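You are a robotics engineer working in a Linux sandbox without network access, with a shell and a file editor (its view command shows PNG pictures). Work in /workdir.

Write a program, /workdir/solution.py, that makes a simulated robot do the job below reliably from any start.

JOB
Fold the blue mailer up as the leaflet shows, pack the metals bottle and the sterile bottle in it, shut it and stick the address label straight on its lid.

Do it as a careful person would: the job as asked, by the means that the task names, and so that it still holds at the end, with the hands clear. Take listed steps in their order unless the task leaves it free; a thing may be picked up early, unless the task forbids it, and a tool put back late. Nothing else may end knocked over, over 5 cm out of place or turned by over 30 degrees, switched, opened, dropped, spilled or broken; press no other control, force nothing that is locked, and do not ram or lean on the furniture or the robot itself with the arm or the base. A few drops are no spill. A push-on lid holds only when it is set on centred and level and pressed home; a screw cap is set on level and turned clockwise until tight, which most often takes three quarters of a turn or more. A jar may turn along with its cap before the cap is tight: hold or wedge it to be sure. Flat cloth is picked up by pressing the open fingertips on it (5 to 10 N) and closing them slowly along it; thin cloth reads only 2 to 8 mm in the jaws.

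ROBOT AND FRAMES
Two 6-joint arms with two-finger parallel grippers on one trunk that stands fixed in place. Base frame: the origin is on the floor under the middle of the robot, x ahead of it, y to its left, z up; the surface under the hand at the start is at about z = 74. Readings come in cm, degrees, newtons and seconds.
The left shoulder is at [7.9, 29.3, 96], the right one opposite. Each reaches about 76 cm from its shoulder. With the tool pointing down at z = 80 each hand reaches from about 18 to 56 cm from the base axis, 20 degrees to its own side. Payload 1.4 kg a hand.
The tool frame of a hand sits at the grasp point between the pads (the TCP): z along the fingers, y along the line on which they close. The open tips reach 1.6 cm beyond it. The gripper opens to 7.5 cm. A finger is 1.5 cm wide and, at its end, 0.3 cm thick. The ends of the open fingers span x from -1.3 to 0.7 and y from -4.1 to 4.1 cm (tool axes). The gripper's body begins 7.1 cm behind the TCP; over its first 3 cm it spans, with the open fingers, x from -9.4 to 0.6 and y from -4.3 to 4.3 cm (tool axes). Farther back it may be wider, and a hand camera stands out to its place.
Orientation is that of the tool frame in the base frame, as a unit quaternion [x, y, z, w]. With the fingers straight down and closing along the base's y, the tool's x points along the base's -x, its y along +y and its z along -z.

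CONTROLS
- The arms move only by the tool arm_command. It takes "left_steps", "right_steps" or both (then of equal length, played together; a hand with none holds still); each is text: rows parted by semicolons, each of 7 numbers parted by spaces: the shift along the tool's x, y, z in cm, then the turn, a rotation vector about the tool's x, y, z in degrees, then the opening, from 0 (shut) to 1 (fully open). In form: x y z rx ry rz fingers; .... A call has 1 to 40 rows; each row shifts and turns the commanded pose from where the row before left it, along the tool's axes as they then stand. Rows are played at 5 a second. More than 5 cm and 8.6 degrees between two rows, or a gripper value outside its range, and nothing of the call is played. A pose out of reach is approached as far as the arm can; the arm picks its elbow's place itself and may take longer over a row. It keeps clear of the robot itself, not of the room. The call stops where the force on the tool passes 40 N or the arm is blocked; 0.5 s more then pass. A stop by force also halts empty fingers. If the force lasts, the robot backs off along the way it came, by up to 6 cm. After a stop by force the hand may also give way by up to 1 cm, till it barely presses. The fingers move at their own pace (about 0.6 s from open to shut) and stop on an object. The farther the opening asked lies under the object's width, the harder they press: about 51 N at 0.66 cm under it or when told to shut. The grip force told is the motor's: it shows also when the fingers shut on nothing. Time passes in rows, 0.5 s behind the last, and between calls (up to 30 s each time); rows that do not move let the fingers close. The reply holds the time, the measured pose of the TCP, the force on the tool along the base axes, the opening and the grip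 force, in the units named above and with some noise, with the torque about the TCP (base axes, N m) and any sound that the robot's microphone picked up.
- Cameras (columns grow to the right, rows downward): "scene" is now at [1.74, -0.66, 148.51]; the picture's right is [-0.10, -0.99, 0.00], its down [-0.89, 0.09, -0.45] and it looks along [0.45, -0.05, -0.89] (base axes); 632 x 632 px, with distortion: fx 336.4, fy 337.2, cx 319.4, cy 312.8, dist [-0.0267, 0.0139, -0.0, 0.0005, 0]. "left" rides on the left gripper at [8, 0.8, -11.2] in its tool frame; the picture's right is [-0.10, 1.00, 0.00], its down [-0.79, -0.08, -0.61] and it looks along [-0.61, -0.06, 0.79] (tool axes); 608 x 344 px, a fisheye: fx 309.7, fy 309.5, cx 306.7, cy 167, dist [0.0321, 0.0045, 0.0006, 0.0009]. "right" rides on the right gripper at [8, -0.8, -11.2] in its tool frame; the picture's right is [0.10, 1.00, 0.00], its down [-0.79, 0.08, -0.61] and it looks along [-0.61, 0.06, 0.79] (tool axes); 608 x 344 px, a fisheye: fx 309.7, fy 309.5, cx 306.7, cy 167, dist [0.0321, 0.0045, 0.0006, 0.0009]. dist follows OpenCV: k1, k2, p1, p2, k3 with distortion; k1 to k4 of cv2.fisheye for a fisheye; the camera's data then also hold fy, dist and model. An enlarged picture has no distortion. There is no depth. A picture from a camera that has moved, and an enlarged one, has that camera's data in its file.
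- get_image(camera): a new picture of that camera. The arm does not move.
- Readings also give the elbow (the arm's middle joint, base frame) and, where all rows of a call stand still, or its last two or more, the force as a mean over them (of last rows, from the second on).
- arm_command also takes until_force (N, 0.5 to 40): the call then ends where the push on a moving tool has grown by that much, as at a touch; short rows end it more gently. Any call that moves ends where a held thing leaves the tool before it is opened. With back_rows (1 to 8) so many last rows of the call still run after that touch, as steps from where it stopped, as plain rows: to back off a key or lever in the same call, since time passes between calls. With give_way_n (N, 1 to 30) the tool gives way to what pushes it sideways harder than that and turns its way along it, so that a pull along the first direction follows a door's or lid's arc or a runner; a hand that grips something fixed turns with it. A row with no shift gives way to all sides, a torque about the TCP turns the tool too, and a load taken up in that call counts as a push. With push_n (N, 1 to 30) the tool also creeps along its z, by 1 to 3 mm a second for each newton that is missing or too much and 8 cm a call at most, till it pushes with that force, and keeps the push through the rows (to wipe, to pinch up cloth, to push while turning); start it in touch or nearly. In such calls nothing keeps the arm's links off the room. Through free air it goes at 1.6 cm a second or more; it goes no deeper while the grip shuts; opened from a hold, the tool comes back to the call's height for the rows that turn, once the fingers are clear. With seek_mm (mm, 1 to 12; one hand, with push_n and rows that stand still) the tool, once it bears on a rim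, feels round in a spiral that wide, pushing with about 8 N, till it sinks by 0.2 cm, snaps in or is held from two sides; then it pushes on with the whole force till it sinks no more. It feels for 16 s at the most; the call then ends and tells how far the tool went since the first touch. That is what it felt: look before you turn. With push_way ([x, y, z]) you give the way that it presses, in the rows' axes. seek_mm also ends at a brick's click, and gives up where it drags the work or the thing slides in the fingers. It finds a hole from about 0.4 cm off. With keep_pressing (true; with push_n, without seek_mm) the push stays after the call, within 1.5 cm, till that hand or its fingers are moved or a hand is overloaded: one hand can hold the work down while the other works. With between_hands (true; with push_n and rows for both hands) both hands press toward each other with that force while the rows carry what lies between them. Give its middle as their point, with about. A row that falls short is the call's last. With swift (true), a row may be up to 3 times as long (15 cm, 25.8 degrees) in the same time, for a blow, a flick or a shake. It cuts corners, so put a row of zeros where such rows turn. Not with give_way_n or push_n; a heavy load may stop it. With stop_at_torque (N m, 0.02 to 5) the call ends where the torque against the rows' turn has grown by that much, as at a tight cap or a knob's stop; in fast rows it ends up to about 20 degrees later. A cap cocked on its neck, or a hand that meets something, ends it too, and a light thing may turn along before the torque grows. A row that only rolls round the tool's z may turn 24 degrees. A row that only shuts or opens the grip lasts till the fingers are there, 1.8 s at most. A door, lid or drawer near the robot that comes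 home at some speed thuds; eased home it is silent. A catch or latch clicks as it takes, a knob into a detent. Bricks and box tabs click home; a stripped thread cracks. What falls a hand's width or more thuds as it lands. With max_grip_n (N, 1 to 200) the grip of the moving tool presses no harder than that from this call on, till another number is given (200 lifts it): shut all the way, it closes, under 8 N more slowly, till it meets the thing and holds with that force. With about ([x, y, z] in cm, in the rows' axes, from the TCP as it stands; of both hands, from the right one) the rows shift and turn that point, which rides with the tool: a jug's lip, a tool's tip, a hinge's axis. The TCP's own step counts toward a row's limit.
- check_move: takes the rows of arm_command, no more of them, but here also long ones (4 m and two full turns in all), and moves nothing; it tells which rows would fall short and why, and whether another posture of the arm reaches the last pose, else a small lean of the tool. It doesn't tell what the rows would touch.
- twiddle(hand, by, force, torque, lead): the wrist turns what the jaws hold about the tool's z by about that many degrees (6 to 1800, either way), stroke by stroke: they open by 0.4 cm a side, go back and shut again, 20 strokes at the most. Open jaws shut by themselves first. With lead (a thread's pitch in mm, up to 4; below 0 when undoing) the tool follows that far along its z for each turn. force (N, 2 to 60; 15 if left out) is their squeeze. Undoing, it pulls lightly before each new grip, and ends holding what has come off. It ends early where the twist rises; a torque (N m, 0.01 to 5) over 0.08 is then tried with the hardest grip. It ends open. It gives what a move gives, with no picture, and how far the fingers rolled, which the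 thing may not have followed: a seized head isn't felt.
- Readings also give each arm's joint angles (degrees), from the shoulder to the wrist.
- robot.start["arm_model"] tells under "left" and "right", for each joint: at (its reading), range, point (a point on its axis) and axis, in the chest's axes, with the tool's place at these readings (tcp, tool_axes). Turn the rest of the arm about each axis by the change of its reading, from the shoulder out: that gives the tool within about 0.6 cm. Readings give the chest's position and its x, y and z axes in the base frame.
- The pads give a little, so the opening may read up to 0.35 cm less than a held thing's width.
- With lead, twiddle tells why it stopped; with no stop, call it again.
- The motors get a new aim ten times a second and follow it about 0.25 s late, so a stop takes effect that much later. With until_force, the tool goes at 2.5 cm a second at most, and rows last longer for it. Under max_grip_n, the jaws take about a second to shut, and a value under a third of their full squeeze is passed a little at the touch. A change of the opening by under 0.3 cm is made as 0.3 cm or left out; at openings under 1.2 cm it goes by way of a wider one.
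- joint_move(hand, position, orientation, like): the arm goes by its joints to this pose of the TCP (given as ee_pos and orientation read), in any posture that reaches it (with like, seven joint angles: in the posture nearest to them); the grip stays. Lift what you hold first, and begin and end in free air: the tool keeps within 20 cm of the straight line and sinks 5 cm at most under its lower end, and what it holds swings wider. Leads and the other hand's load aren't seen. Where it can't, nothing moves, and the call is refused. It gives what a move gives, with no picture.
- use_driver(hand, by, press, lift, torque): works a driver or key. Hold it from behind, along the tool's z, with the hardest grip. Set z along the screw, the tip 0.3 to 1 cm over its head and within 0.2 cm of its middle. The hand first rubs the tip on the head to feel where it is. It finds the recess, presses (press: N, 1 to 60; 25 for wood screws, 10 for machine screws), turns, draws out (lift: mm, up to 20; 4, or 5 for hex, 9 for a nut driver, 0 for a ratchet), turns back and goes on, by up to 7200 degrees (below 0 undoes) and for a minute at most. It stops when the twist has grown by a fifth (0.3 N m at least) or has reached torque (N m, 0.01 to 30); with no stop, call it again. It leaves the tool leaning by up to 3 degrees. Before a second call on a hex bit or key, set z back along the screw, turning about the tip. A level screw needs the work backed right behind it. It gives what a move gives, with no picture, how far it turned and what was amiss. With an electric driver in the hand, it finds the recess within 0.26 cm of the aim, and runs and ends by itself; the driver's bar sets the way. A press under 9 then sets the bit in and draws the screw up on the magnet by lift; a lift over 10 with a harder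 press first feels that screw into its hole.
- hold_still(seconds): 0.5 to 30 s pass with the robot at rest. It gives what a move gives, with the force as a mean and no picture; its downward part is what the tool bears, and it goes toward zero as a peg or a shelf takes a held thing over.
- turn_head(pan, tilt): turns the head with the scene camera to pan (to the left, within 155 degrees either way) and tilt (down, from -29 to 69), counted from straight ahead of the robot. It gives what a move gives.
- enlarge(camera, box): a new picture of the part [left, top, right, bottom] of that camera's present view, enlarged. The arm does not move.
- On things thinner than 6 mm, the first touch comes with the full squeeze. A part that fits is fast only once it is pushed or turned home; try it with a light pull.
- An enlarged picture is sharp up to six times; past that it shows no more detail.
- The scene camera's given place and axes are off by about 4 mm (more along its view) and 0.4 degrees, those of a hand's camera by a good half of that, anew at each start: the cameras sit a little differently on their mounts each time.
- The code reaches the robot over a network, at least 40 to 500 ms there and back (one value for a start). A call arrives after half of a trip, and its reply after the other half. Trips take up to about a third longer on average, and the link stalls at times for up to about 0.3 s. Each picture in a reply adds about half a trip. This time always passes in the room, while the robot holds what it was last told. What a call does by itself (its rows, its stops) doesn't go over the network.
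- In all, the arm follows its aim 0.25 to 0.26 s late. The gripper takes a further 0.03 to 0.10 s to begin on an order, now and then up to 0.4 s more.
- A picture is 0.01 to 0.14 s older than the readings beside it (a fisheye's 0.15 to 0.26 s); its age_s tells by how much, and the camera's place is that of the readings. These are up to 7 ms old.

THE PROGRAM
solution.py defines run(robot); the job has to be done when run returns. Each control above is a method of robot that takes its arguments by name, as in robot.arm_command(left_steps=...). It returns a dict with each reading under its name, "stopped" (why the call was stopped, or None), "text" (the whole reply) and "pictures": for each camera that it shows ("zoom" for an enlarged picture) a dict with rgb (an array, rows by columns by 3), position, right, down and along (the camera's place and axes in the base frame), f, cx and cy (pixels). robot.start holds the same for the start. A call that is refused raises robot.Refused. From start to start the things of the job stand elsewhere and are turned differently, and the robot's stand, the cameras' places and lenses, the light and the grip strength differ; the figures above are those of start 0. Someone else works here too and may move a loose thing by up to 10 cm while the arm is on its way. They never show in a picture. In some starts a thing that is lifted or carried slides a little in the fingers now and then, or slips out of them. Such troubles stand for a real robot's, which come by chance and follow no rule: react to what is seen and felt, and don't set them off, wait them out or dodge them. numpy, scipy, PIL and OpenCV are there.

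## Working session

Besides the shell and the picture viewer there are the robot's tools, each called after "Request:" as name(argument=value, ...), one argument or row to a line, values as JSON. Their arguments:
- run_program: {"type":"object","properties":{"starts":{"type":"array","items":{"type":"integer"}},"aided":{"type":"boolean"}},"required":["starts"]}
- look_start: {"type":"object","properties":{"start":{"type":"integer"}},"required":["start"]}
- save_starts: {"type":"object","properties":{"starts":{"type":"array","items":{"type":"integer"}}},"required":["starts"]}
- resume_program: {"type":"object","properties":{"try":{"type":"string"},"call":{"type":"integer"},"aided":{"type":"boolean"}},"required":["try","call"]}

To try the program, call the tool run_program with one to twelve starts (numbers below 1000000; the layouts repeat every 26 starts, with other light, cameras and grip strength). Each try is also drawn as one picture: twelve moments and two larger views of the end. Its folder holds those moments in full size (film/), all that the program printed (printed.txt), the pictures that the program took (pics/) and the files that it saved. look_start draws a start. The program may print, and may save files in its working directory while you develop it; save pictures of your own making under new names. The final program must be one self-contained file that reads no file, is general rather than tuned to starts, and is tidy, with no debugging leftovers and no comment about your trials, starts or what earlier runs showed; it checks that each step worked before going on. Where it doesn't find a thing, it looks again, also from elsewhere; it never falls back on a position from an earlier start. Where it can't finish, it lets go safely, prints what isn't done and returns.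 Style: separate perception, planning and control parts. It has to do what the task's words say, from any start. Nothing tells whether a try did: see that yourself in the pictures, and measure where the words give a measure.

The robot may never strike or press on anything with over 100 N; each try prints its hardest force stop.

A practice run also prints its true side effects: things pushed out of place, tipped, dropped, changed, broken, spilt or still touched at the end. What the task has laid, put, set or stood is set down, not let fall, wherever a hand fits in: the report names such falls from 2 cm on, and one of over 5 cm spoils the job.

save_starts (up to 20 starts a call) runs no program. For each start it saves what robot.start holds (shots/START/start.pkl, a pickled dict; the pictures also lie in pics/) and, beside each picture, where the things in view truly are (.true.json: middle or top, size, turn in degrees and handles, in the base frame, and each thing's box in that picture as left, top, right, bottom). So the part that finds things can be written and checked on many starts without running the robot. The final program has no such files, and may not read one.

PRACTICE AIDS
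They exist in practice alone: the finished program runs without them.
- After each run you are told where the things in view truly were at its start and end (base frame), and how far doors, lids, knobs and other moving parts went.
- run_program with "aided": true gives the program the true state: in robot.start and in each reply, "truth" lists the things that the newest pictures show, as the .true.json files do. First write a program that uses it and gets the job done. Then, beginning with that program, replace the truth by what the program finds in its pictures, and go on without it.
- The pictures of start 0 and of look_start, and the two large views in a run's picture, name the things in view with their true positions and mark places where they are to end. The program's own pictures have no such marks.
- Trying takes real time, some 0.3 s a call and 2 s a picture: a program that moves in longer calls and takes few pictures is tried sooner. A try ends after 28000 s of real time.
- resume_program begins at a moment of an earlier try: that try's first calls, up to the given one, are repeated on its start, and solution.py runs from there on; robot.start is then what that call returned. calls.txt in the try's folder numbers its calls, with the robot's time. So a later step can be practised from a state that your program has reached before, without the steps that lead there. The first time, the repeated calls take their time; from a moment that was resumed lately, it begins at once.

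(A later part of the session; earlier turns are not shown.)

```bash
cd /workdir && cat p/30_planning.py
```

```text
# ======================================================================================================
# Planning
# ======================================================================================================

def standoff(axes, normal):
    """How far the middle of shut fingertips is from a plane that their corner touches."""
    return 0.6 * abs(axes[:, 0] @ normal) + 0.22 * abs(axes[:, 1] @ normal)


def across(hand, inward, forward=28.0):
    """Tool axes with the jaws' faces parallel to the side creases, leaning back from the lid."""
    return rot(Y, SIDE[hand] * inward) @ attitude(hand, 0, forward)


def by_finger(frame, place, axes, gap, toward, push=(0, 0, 0)):
    """An aim that puts one of the two fingertips, the one that lies farther along toward, at a place."""
    spread = axes[:, 1] * np.sign(axes[:, 1] @ toward)
    return frame.aim(place - spread * gap / 2, axes, gap, push)


def shifted(frame, hand, aim, shifts):
    """The aim at some shifts (u, v, w), with u counted toward the hand's own side."""
    return [aim.but(frame.way(SIDE[hand] * u, v, w)) for u, v, w in shifts]


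def rest_aim(hand, mailer):
    """A place beside and above the mailer where a hand waits."""
    return Frame(39, mailer.origin[1], FACING).aim((SIDE[hand] * 26, -6, 17), attitude(hand, 20, 10, 30))


def park_aim(hand, out=0.0):
    """A place where a hand hides nothing in the middle of the table from the head camera."""
    return Frame(25, 0, FACING).aim((SIDE[hand] * (40 + out), 0, 24 + out / 2), attitude(hand), JAW)


def sighting_aims(chain, hand, blank, balls):
    """Places over the blank, with attitudes like those of the work, from which the hand camera sees its outline."""
    keys = [(12, -5, 8, 40, 30, 35), (5, -6, 7, 28, 24, 88), (3, -1, 8, 10, 0, 90), (8, 4, 9, 0, -5, 15), (-6, 0, 8, 10, 28, 0),
            (4, 0, 7, 0, 30, -10), (10, 0, 7, 62, 20, 0), (8, 9, 8, 55, -8, 0), (10, 5, 8, 45, 40, -45)]
    frame = Frame(max(38.5, blank.origin[0]), blank.origin[1], FACING)
    for u, v, w, *lean in keys:
        aims = (within_reach(chain, frame.aim((SIDE[hand] * u, v, w + rise), attitude(hand, *lean), JAW)) for rise in (0, 3, 6))
        yield from itertools.islice((aim for aim in aims if clearance(chain, hand, aim, balls) > 3.5), 1)


# ---- Reach and room ----

HAND_CORNERS = np.array([(x, y, z) for x in (-9.4, 0.6) for y in (-4.5, 4.5) for z in (-8.7, -12)] + [(8, 0, -12.8)])
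SPARE = 5.0


def room(chain, aim):
    """By how many degrees the arm keeps from its limits at an aim; under SPARE where the hand would meet the trunk."""
    corners = aim.tip + HAND_CORNERS @ aim.axes.T
    from_trunk = np.maximum(corners[:, 0] - 21, corners[:, 2] - 89).min()
    return min(SPARE + 4 * from_trunk, chain.closed_form(aim.tcp, aim.axes)[1])


LEANS = sorted([(pitch, 0, 0) for pitch in range(-24, 49, 2)]
               + [lean for lean in itertools.product((-16, -8, 0, 8, 16, 24), (-12, -6, 0, 6, 12), (-10, -5, 0, 5, 10)) if any(lean[1:])],
               key=lambda lean: np.linalg.norm(np.multiply(lean, (1, 1.3, 1.3))))


def within_reach(chain, aim):
    """The aim, leaned about the fingertips as little as keeps the arm from its limits."""
    pitch = unit(np.cross(aim.tip - chain.points[0], Z))
    about = np.column_stack([pitch, np.cross(Z, pitch), Z])
    for lean in LEANS:
        leaned = Aim(aim.tip, turn_of(about @ lean) @ aim.axes, aim.gap, aim.push, aim.twist)
        if room(chain, leaned) >= SPARE:
            return leaned
    raise Trouble(f'{aim.tip.round()} is out of reach')


def swing(chain, start, end):
    """Aims along a straight line on which the tool turns as it would in a move by the joints."""
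    a, b = (chain.closed_form(aim.tcp, aim.axes)[0] for aim in (start, end))
    count = int(max(np.abs(b - a)[3:].max() / 15, np.linalg.norm(end.tip - start.tip) / 3.4)) + 1
    straight = np.abs(b - a)[3:].max() < 50
    between = [start.toward(end, part) if straight else
               Aim(start.tip + part * (end.tip - start.tip), chain.pose(a + part * (b - a))[1], start.toward(end, part).gap)
               for part in np.arange(1, count) / count]
    return between + [end]


def arm_balls(chain, aim, hand):
    """Balls (x, y, z, radius) that cover the forearm, the wrist, the gripper's motor and its camera."""
    _, _, joints, axes = chain.links(chain.closed_form(aim.tcp, aim.axes)[0])
    camera = np.array([8, -0.8 * SIDE[hand], -12.8])
    on_tool = [(-4.4, 0, -14, 3.6), (-4.4, 0, -16.6, 3.6), (-4.4, 0, -19, 3.6), (*camera, 2.1), (5, 0, -13.9, 1), (2, 0, -15, 1)]
    balls = [(*(aim.tip + aim.axes @ ball[:3]), ball[3]) for ball in np.array(on_tool)]
    wrist = np.array(balls[1][:3])
    out = axes[4] * np.sign(np.cross(axes[4], wrist - joints[3]) @ np.cross(Z, wrist - joints[0]))
    balls += [(*(wrist + out * length), 3.4) for length in (2.7, 5.5)]
    balls += [(*(wrist + part * (joints[3] - wrist)), 3.6) for part in (0.33, 0.67, 1)]
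    return np.array(balls + [(*(joints[3] + part * (joints[2] - joints[3])), 4) for part in np.arange(1, 9) / 8])


def gripper_points(aim):
    outline = [(x, y * (4.5 if depth > 8 else aim.gap / 2 + 0.25 * depth), -depth)
               for depth in (0, 3, 6, 8.7, 12) for y in (-1, 1) for x in np.linspace(0.6, max(-9.4, -0.6 - 0.93 * depth), 3)]
    return aim.tip + np.array(outline) @ aim.axes.T


def clearance(chain, hand, aim, balls):
    """How far a hand and its forearm keep from some balls."""
    if not len(balls):
        return np.inf
    points, radii = balls[:, :3], balls[:, 3]
    x, y, z = ((points - aim.tip) @ aim.axes).T
    half_width = np.minimum(4.5, aim.gap / 2 + np.maximum(0.22 - 0.177 * z, -0.41 - 0.387 * z) + 4.5 * (z < -8.7))
    gripper = np.max([x - 0.6, (0.93 * z - 0.6 - x) * 0.73, -9.4 - x, abs(y) - half_width, z, -12 - z], 0)
    arm = arm_balls(chain, aim, hand)
    return min((gripper - radii).min(), (cdist(arm[:, :3], points) - radii - arm[:, 3:]).min())


def distance(points, balls):
    return (cdist(points, balls[:, :3]) - balls[:, 3]).min(initial=np.inf)


def bottle_balls(bottle):
    return bottle.balls(grid([0], (-1.8, 0, 1.8), [1.5]), 2.1)


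def card_balls(mailer, above=0.0):
    points = mailer.cloud()
    points = points[points[:, 2] >= TABLE + above]
    return np.c_[points, np.zeros(len(points))]


class Bench:
    """The table's near edge, and what stands on the table besides the mailer."""

    def __init__(self):
        self.edge, self.leaflet, self.feeder, self.bottles = 20.0, np.zeros((0, 3)), None, {}

    def fixed(self):
        """Balls that cover the things which have to stay where they are."""
        balls = [np.c_[self.leaflet + (1.2 + 0.3 * w, 0, w), np.full(len(self.leaflet), 1.2)] for w in (0, 4, 8, 12, 16, 20)]
        if self.feeder is not None:
            balls.append(self.feeder.balls(grid(np.linspace(-4.8, 4.8, 5), np.linspace(-0.2, 9, 5), (0, 3.2, 6.3)), 1.4))
        return np.vstack(balls)

    def loose(self, without=None):
        return np.vstack([np.zeros((0, 4))] + [bottle_balls(bottle) for name, bottle in self.bottles.items() if name != without])

    def balls(self, without=None):
        return np.vstack([self.fixed(), self.loose(without)])


class Surroundings:
    """What one arm has to keep clear of: the table, the other arm and some balls."""

    def __init__(self, chain, hand, other_chain, other_aim, balls):
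        self.chain, self.hand = chain, hand
        gripper = gripper_points(other_aim)
        self.balls = np.vstack([balls, np.c_[gripper, np.zeros(len(gripper))],
                                arm_balls(other_chain, other_aim, OTHER[hand]) + (0, 0, 0, 2)])

    def clearance(self, aim):
        if room(self.chain, aim) < 0:
            return -5.0
        arm = arm_balls(self.chain, aim, self.hand)
        lowest = min((arm[:, 2] - arm[:, 3]).min(), gripper_points(aim)[:, 2].min())
        return min(lowest - TABLE, clearance(self.chain, self.hand, aim, self.balls))

    def route(self, start, end, wanted=2.5):
        """Aims for a short way from start to end that keeps clear; near its ends it only has to gain room."""
        side, chain = SIDE[self.hand], self.chain
        shifts = np.array([(0, 0, 0), (0, 0, 6), (0, -5, 6), (7, 0, 4), (7, -5, 8), (0, -8, 11), (0, 0, 14), (13, -5, 12),
                           (13, 3, 6), (6, -8, 18)]) * (side, 1, 1) @ rot(Z, -90).T
        limits = [(aim.tip, min(wanted, self.clearance(aim)) - 0.3) for aim in (start, end)]

        def lack(aims):
            worst = 0.0
            for aim in aims:
                need = min(wanted, *(least + 0.2 * np.linalg.norm(aim.tip - tip) for tip, least in limits))
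                worst = max(worst, need - self.clearance(aim))
            return worst

        def stations(aim):
            found = []
            for shift in [*shifts, -8 * aim.axes[:, 2]]:
                try:
                    station = within_reach(chain, aim.but(shift))
                except Trouble:
                    continue
                found.append((station, lack(swing(chain, aim, station)), np.linalg.norm(shift)))
            return found

        pairs = sorted(itertools.product(stations(start), stations(end)),
                       key=lambda pair: 30 * max(pair[0][1], pair[1][1]) + pair[0][2] + pair[1][2]
                       + np.linalg.norm(pair[0][0].tip - pair[1][0].tip))
        best = (np.inf, None)
        for (a, lack_a, _), (b, lack_b, _) in pairs:
            if max(lack_a, lack_b) < best[0]:
                middle = swing(chain, a, b)
                worst = max(lack_a, lack_b, lack(middle))
                if worst < best[0]:
                    best = (worst, [a, *middle, end])
                if worst <= 0:
                    break
        return best[1], best[0]


def best_place(chains, mailer, bench, needs, from_edge=6.0):
    """Where the mailer is best moved to for a step, and what that costs; needs holds each hand's aims in that step."""
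    card, fixed, loose = mailer.cloud()[::3], bench.fixed(), bench.loose()

    def shift_cost(shift):
        ahead = mailer.origin[0] + shift[0] - bench.edge
        return ((4 + 0.2 * np.linalg.norm(shift)) * shift.any() + 30 * max(0, from_edge - ahead) + 1.5 * max(0, 8 - ahead)
                + 10 * max(0, 1.5 - distance(card + shift, fixed)) + 3 * (distance(card + shift, loose) < 1.5))

    def cost(shift, total, limit):
        for hand, aims in needs.items():
            aims = [aim.but(shift, push=aim.push) for aim in aims]
            total += max(0, 9 - min(room(chains[hand], aim) for aim in aims)) ** 2 / 10
            total += sum(max(0, -aim.push[2] - chains[hand].most_press(aim)) for aim in aims if aim.push[2] < -15)
            if total < limit:
                total += 6 * max(0, 2 - min(clearance(chains[hand], hand, aim, fixed) for aim in aims)) ** 1.5
        return total

    shifts = np.vstack([np.zeros(3), grid(np.arange(30, 50), np.arange(-14, 23, 2), [TABLE]) - mailer.origin])
    least, best = np.inf, None
    for first, shift in sorted(((shift_cost(shift), shift) for shift in shifts), key=lambda pair: pair[0]):
        total = cost(shift, first, least) if first < least else first
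        if total < least:
            least, best = total, shift
    return mailer.moved(*(mailer.origin + best)[:2], mailer.yaw), least


# ---- Sliding the mailer ----

MIDDLE = np.array([0, 4.0, 0])
PRESS_SPOTS = np.array([spot for spot in grid(np.arange(-18, 19, 3), np.arange(-8, 25, 3))
                        if (panel_at(spot + grid((-1.4, 0, 1.4), (-1.4, 0, 1.4))) >= 0).all()])


def in_the_way(chains, bottle, card, needs):
    """Whether a bottle is too near to some points of card, or to the aims that the hands need."""
    balls = bottle_balls(bottle)
    return distance(card, balls) < 1.0 or any(clearance(chains[hand], hand, aim, balls) < 1.5
                                              for hand, aims in needs.items() for aim in aims)


def dragging(aims, press):
    """Aims for fingertips that press on card and drag it along, with the force that this takes."""
    return [aim.but(push=0.5 * press * (aim.tip - before.tip) / max(0.3, np.linalg.norm(aim.tip - before.tip)) - press * Z)
            for before, aim in zip(aims, aims[1:])]


def straight_path(start, middle, turn):
    """Poses of the mailer on a straight slide that takes its middle to a point and turns it about that."""
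    first = start.world(MIDDLE)
    count = int(max(np.linalg.norm(middle - first) / 2, abs(turn) / 8)) + 1
    return [start.moved(*(first + part * (middle - first) - rot(Z, start.yaw + part * turn) @ MIDDLE)[:2], start.yaw + part * turn)
            for part in np.linspace(0, 1, count + 1)]


def turning_path(start, goal, bench):
    """Poses of the flat blank on a short way to a goal that keeps it on the table and clear of what stands there."""
    rim = np.c_[np.vstack([points[::4] for points in SCATTER.values()]), np.zeros(sum(len(p[::4]) for p in SCATTER.values()))]
    fixed, loose = bench.fixed(), bench.loose()
    fixed = fixed[fixed[:, 2] < TABLE + 1]
    end, turn = goal.world(MIDDLE), wrap(goal.yaw - start.yaw)
    turns = [turn] + [turn - np.copysign(360, turn)] * bool(abs(turn) > 110)
    paths = [straight_path(start, end, turn) for turn in turns]
    for turn, via, share in itertools.product(turns, grid(range(34, 55, 4), range(-6, 23, 4), [TABLE]), (0, 0.5, 1)):
        first = straight_path(start, via, share * turn)
        paths.append(first + straight_path(first[-1], end, (1 - share) * turn)[1:])

    def cost(path):
        cards = [pose.world(rim) for pose in path]
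        return len(path) + 3 * (distance(np.vstack(cards[::2]), loose) < 1.5) + sum(
            3 * max(0, 1.5 - distance(card, fixed)) + 2 * max(0, bench.edge + 10 - pose.world(MIDDLE)[0])
            for pose, card in zip(path, cards))

    least, best = np.inf, None
    for path in sorted(paths, key=len):
        total = cost(path) if len(path) < least else np.inf
        if total < least:
            least, best = total, path
    return best


def turning_stroke(chains, path, bench):
    """Aims with which a fingertip of each hand, pressed on the flat blank, takes it farthest along a path."""
    places = np.array([pose.world(np.c_[PRESS_SPOTS, np.full(len(PRESS_SPOTS), CARD + 0.35)]) for pose in path])
    axes, fixed = {hand: rot(Z, FACING) @ attitude(hand, 22, 15, 60) for hand in HANDS}, bench.fixed()

    def steps(hand, tips):
        def fits(aim):
            return (aim.tip[0] > bench.edge + 1.5 and room(chains[hand], aim) > 8
                    and clearance(chains[hand], hand, aim, fixed) > 1)
        return len(list(itertools.takewhile(fits, (Aim(tip, axes[hand], 0) for tip in tips))))

    left, right = (np.array([steps(hand, tips) for tips in places.transpose(1, 0, 2)]) for hand in HANDS)
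    abreast = np.cumprod(places[:, :, None, 1] - places[:, None, :, 1] > 12, axis=0).sum(0)
    span = cdist(PRESS_SPOTS, PRESS_SPOTS)
    counts = np.minimum(np.minimum(left[:, None], right), abreast) * (span > 17)
< truncated lines 304-447 >
...])}[name]
    states = [(mailer.folded({name: angle}), force) for angle, force in ((68, 0), (78, 4), (91, 7), (91, 7), (89, 0), (72, 0))]
    aims = [mailer.aim(behind_panel(state, name, np.array(spot), axes), axes, 0, force * state.normal(name)) for state, force in states]
    return shifted(mailer, hand, aims[0], approach), aims + shifted(mailer, hand, aims[-1], approach[::-1])


FRONT_ON_TABLE = 11.9


class Prising:
    """Lifts the edge of a flat flap: one finger stands just behind its crease, the other takes the edge up."""

    def __init__(self, mailer, hand, flap):
        side = SIDE[hand]
        self.mailer, self.hand = mailer, hand
        crease, self.outward, self.width, self.upright, behind, squeeze, self.press, self.grip = {
            'front': ((side * 2.8, -5.3, 0), -Y, 5.0, attitude(hand, 10, 0, 90), 1.4, 0.5, 26, 16),
            'back': ((side * 11.0, 5.3, 0), Y, 4.8, attitude(hand, 0, 0, 90), 1.4, 0.5, 24, 14),
            'back ear': ((side * 9.35, 7.3, 0), side * X, 4.95, attitude(hand, 0, 20, 0), 1.2, 0.7, 20, 12),
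            'inner': ((side * 14.58, 0.3, 0), side * X, 5.39, attitude(hand, 0, 29, 0), 1.2, 0.9, 20, 12),
        }[flap]
        self.foot = crease - behind * self.outward + Z * (CARD + standoff(self.upright, Z))
        self.span, self.shut = self.width + behind, self.width - squeeze

    def aim(self, tilt, spread=0.0, height=0.0, press=0.0, gap=None, load=0.5):
        """Spread is the room between the edge and the outer finger; load is that finger's share of the press."""
        lift, span = rot(np.cross(self.outward, Z), tilt), self.span + spread
        aim = self.mailer.aim(self.foot + height * Z + lift @ self.outward * span / 2, lift @ self.upright,
                              span if gap is None else gap, -press * Z)
        aim.twist = np.cross(self.mailer.axes @ lift @ self.outward * span * (load - 0.5), aim.push)
        return aim

    def needs(self, top):
        return {self.hand: [self.aim(-1, 0.6), self.aim(top / 2), self.aim(top)]}


class SideWall:
    """Rolls one side wall over its ears.

    The hand of that side curls the wall up, pinches it double to break its inner crease, and then keeps it upright
    with one finger behind it and one on top. The other hand pinches the inner wall home, and the finger on top
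    presses the tabs into their slots.
    """

    def __init__(self, mailer, hand):
        self.mailer, self.hand, self.side = mailer, hand, SIDE[hand]

    def curl(self):
        side, name, aims = self.side, self.hand + ' inner', []
        keys = np.array([(6, 0, 4.7, 50), (25, 6, 4.5, 50), (50, 22, 4.2, 50), (96, 56, 3.6, 46)])
        for total in np.arange(6, 97, 6):
            outer, reach, inward = [np.interp(total, keys[:, 0], column) for column in keys[:, 1:].T]
            top = max(0, total - outer - 15) * 0.35
            state = self.mailer.folded({self.hand + ' outer': outer, self.hand + ' top': top, name: total - outer - top})
            axes = across(self.hand, inward, 25)
            place = behind_panel(state, name, np.array([side * (15.06 + reach), 0.5]), axes)
            place[2] = max(place[2], standoff(axes, Z) + 0.35)
            aims.append(self.mailer.aim(place, axes, 0, total / 200 * state.normal(name)))
        return aims

    def astride(self, out, v, w, lean, gap, inward=0.0, down=0.0):
        """The own hand's outer fingertip is so far out from the upright wall, and its other one farther in."""
        axes = across(self.hand, lean, np.interp(lean, (0, 68), (28, 22)))
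        return by_finger(self.mailer, (self.side * (9.75 + out), v, w), axes, gap, self.side * X,
                         (-self.side * inward, 0, -down))

    def double(self):
        keys = [(7.85, 0.5, 2.8, 46, 7.5), (4.05, 0, 2.9, 50, 7.5, 1), (1.15, -0.5, 3.1, 52, 6, 1.5), (0, -1, 2.9, 47, 5.1, 2.5),
                (0, -1, 2.8, 34, 4.4, 2.5), (0, -1.5, 2.7, 22, 3.4, 1), (0.2, -1.5, 2.5, 13, 2), (0.4, -1.5, 2.4, 10, 0.85)]
        return [self.astride(*key) for key in keys]

    def mount(self):
        keys = [(0.2, -1.5, 2.5, 13, 2), (0, -1, 2.7, 22, 3.6, 1), (0, 0.5, 2.7, 45, 4.4, 2.5), (0, 1.7, 2.6, 68, 3.6, 3.5),
                (0, 1.7, 1.9, 68, 3.6, 4, 3), (0, 1.7, 1.8, 68, 3.6, 3, 7)]
        return [self.astride(*key) for key in keys]

    def pinch(self):
        """Aims for the other hand, whose inner finger leads the inner wall down."""
        axes = across(OTHER[self.hand], 7)
        keys = [(6, 7, 4.8), (6, 4.9, 4.8), (6.3, 3.7, 4.4), (6.9, 2.9, 3.6), (8, 2.4, 2.1), (9, 2.2, 1.0)]
        return [by_finger(self.mailer, (self.side * u, -2.4, w), axes, gap, -self.side * X) for u, w, gap in keys]

    def needs(self):
        own = shifted(self.mailer, self.hand, self.curl()[0], [(2, 0, 0)]) + self.curl()[::5] + self.double()[:3] + self.mount()[-1:]
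        return {self.hand: own, OTHER[self.hand]: [base_pin(self.mailer, OTHER[self.hand]), *self.pinch()[::2]]}


def astride_lid(mailer, hand, out, before, gap, heading=0.0, push=(0, 0, 0)):
    """Jaws that come from the side; the front fingertip is so far out from the wing's crease and before the lid."""
    lean = mailer.angles['back'] + mailer.angles['lid'] - 90
    place = mailer.on('lid', SIDE[hand] * (8.76 + out), 14.7, before)
    axes = rot(X, lean) @ rot(Z, SIDE[hand] * heading) @ attitude(hand, np.interp(out, (-1, 2), (72, 62)), 0, 90)
    return by_finger(mailer, place, axes, gap, -Y, push)


def wing_wrap(mailer, hand):
    """Aims on which the front finger takes a wing round its crease till the jaws could pinch it to the lid."""
    aims = [astride_lid(mailer, hand, 2.7, -behind, 5.5) for behind in (3.4, 2.7, 2, 1.4, 0.7)]
    for angle in range(0, 141, 14):
        normal = mailer.folded({hand + ' wing': angle}).normal(hand + ' wing')
        force = crease_stiffness(hand + ' wing') * (angle - rest_after(angle)) / 2.7
        gap = np.interp(angle, (100, 140), (5.5, 2.6))
        aims.append(astride_lid(mailer, hand, 2.7 * cos(angle), 2.7 * sin(angle), gap, 0, force * normal))
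    return aims


def lid_flap_needs(mailer, hand):
    """The aims for the two wings, and for the tuck flap if this hand folds it."""
    needs = {each: [astride_lid(mailer, each, 8, 3, 6), *wing_wrap(mailer, each)[::5]] for each in HANDS}
    return needs | {hand: needs[hand] + TUCK.needs(mailer, hand)[hand]}


BACKSTOP_APPROACH = [(8, 3, 3), (0, 1, 1.2), (0, 0, 1)]


def backstop(mailer, hand):
    """Open jaws flat against the back wall, with the lower fingertip standing on the table."""
    return by_finger(mailer, (SIDE[hand] * 3.5, 6.0, 0.25), attitude(hand, 60), 5, -Z)


class Shutting:
    """One finger leads the tuck flap in behind the front wall; the other follows on the lid and presses it home."""

    ALONG = 4.3
    LEAN = 30

    def __init__(self, mailer, hand):
        self.mailer, self.hand, self.u = mailer, hand, -SIDE[hand] * self.ALONG

    def _state(self, lid, tuck):
        return self.mailer.folded({'lid': lid + 90 - self.mailer.angles['back'], 'tuck': tuck})

    def _axes(self, tilt):
        return attitude(self.hand, self.LEAN, tilt, 90)

    def leading(self):
        first, start = self.mailer.angles['tuck'], min(45, self.mailer.angles['lid'] - 8)
        keys = np.array([(start, first), (max(start, 25), first), (max(start, 42), first + 4), (51, max(first + 4, 80)),
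                         (56, 96), (61, 110), (65, 114), (70, 112)])
        aims = []
        for step in np.linspace(0, 7, 22):
            lid, tuck = (np.interp(step, range(8), column) for column in keys.T)
            state = self._state(lid, tuck)
            front, rear = state.on('tuck', self.u, 23.4, -0.25), state.on('lid', self.u, 18.0, -0.5)
            axes = self._axes(max(np.interp(lid, (0, 50), (20, -5)), angle_about(X, Y, rear - front)))
            push = (crease_stiffness('tuck') * (tuck - first) / 2.8 * 0.8 * state.normal('tuck')
                    + max(0, lid) / 80 * state.normal('lid'))
            aims.append(by_finger(self.mailer, front, axes, np.linalg.norm(rear - front), -Y, push))
        return aims

    def pressing(self):
        keys = [(70, 30, 3.6, 1.5), (71, 22, 5.2, 1), (76, 15, 5.5, 1.5), (83, 10, 5.5, 2), (90, 8, 5.5, 3), (91, 8, 5.5, 8)]
        return [by_finger(self.mailer, self._state(lid, 90).on('lid', self.u, 18.0, -0.4), self._axes(tilt), gap, Y, -force * Z)
                for lid, tilt, gap, force in keys]

    def needs(self):
        other = OTHER[self.hand]
        stop = backstop(self.mailer, other)
        return {self.hand: self.leading()[::5] + self.pressing()[-1:], other: [stop, *shifted(self.mailer, other, stop, [(5, 2, 2)])]}


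# ---- Bottles and label ----

def bottle_grip(bottle, hand, lean, end=0.0, askew=0.0, tilt=0.0):
    """Open jaws about a lying bottle, leaning toward one of its ends; they may be askew and tilted across it."""
    axes = rot(Z, end + askew) @ rot(Y, tilt) @ attitude(hand, 0, lean)
    return bottle.aim(np.array([0, 0.3 if end else -0.7, 2.1 + 2.5 * abs(sin(tilt))]) + TIP * axes[:, 2], axes, 7.0)


class Carry:
    """How a hand takes a bottle to a goal: the grip, and the bottle's places on the way as shifts from the goal."""

    HOVER = 7.0

    def __init__(self, hand, grip, goal, way):
        self.hand, self.grip, self.goal, self.way = hand, grip, goal, way

    def taking(self, bottle):
        aim = bottle_grip(bottle, self.hand, *self.grip)
        return [aim.but(self.HOVER * Z - 2 * aim.axes[:, 2]), aim.but(3.5 * Z), aim]

    def setting(self):
        lean, end, _, tilt = self.grip
        aim = bottle_grip(self.goal, self.hand, lean, end).but(2.5 * abs(sin(tilt)) * Z, gap=0)
        return [aim.but(shift) for shift in self.way]


def plan_carry(chain, hand, bottle, goals, leans, balls):
    """The plainest grip with which a bottle can be taken to the first possible of some goals; None if there is none.

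    Each goal is a frame for the bottle with the shifts that lead to it.
    """
    grips = sorted(itertools.product(leans, (0, 180), (0, -15, 15, -30, 30), (0, -12, 12, -24, 24)),
                   key=lambda grip: abs(grip[0] - leans[0]) / 3 + abs(grip[2]) + 2 * abs(grip[3]))

    def in_reach(aims):
        return all(room(chain, aim) > 8 for aim in aims)

    for grip in grips:
        taking = Carry(hand, grip, None, None).taking(bottle)
        if in_reach(taking) and all(clearance(chain, hand, aim, balls) > 0.6 for aim in taking):
            for goal, way in goals:
                carry = Carry(hand, grip, goal, way)
                if in_reach(carry.setting()):
                    return carry
    return None


def spots_aside(hand, bottle, bench, others, card):
    """Goals for a bottle that are out of the way of some points of card, the best first."""
    spots = grid(np.arange(max(33, bench.edge + 7), 56, 3), -SIDE[hand] * np.arange(40, 53, 4), [TABLE])
    spots = [spot for spot in spots if distance([spot], others) > 7 and cdist([spot], card).min() > 7]
    spots.sort(key=lambda spot: abs(spot[0] - 44) / 2 - abs(spot[1]) + 0.1 * np.linalg.norm(spot - bottle.origin))
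    return [(Frame(*spot[:2], yaw), [4.3 * Z, 0.8 * Z, 0 * Z]) for spot in spots[:6] for yaw in (-90, 90, -60, 120, -120, 60)]


def spots_inside(mailer, hand, u):
    """Goals for a bottle in the mailer, either way round; the way leads over the side wall, before the lid's wing."""
    side = SIDE[hand]
    way = [(side * 20 - u, -4, 4.3), (side * 15 - u, -3.8, 6.6), (0, -3.4, 6.6), (0, -0.9, 6.2), (0, 0, 2), (0, 0, CARD)]
    return [(Frame(*mailer.world((u, v, 0))[:2], mailer.yaw + turn), [mailer.way(*shift) for shift in way])
            for v, turn in ((0.3, 0), (0, 180))]


def is_inside(mailer, bottle):
    u, v, _ = mailer.local(bottle.origin)
    return mailer.angles['front'] > 70 and abs(u) < 8 and abs(v) < 4


ASIDE_LEANS = (15, 0, 30, 45)
PACKING_LEANS = (40, 34)
SLOT = 2.9


def packing_needs(mailer, hand):
    return [aim for u in (-SLOT, SLOT)
            for aim in Carry(hand, (PACKING_LEANS[0], 0, 0, 0), *spots_inside(mailer, hand, u)[0]).setting()[2::3]]


class LabelGrip:
    """A pinch on the label's free end by its faces, with the hand's camera on its outer side.

    The jaws lie in a plane through that end, which rises toward the hand by the pitch and is twisted about the
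    label's length. In this plane the fingers are turned by the heading.
    """

    DEPTH = 1.4

    def __init__(self, hand, heading, pitch, twist=0.0):
        side = SIDE[hand]
        self.hand, self.heading, self.pitch = hand, heading, pitch
        self.along = rot(X, -pitch) @ Y
        self.axes = (rot(X, -pitch) @ rot(Y, side * twist) @ rot(Z, side * heading)
                     @ np.column_stack([side * X, -side * Z, Y]))

    def at(self, frame, place, gap=0.0):
        """The aim that has the lower fingertip at a place; the frame's v runs along the label from its free end."""
        return by_finger(frame, np.asarray(place, float) - 0.15 * self.along, self.axes, gap, -Z)

    def taking(self, label):
        under = np.array([0, -4, FEEDER_TOP]) + self.DEPTH * self.along
        held = np.array([0, -1.65, FEEDER_TOP]) - (2.35 - self.DEPTH) * self.along
        return [self.at(label, under - (0, 3, 0.1), 3.6), self.at(label, under - (0, 0.1, 0.1), 3.6),
                self.at(label, (under + held) / 2 + (0, 0, 0.1), 1.7), self.at(label, held)]

    def peeling(self, label):
        return [self.at(label, (0, self.DEPTH - 4 + 0.45 * rise, FEEDER_TOP + rise)) for rise in (1, 6, 9)]

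    def laying(self, mailer):
        """Aims that set the label's far edge on the lid and then lower the held end."""
        edge, free = np.array([LABEL_PLACE, 4, LID_TOP]), 8 - self.DEPTH
        touch = edge - free * self.along
        down = [edge - free * rot(X, -slope) @ Y + (0, 0.005 * (self.pitch - slope), 0) for slope in np.linspace(self.pitch, 5, 5)[1:]]
        return [self.at(mailer, place) for place in [touch + 4 * Z, touch + 0.6 * Z, touch, *down]]


def label_grip(chain, hand, label):
    """The plainest grip with which a hand can take the label off its feeder."""
    def cost(angles):
        grip = LabelGrip(hand, *angles)
        aims = grip.taking(label)[:2] + grip.peeling(label)[-1:]
        strain = max(0, 10 - min(room(chain, aim) for aim in aims))
        return strain ** 2 + np.linalg.norm((np.array(angles) - (-10, 35, 0)) * (1, 0.6, 1.5))

    return LabelGrip(hand, *min(grid(range(-40, 31, 5), range(15, 61, 5), range(-20, 31, 5)), key=cost))


def laying_needs(mailer, grip):
    other = OTHER[grip.hand]
    return {grip.hand: grip.laying(mailer)[::3], other: [on_label(mailer, other, v) for v in (3.2, -3.2)]}


LABEL_APPROACH = [(2, 1, 7), (0, 0, 1)]


def on_label(mailer, hand, v):
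    """Shut fingertips on the middle line of the label's place."""
    axes = attitude(hand, 22, 0, 90)
    return mailer.aim((LABEL_PLACE, v, LID_TOP + standoff(axes, Z)), axes, 0)
```

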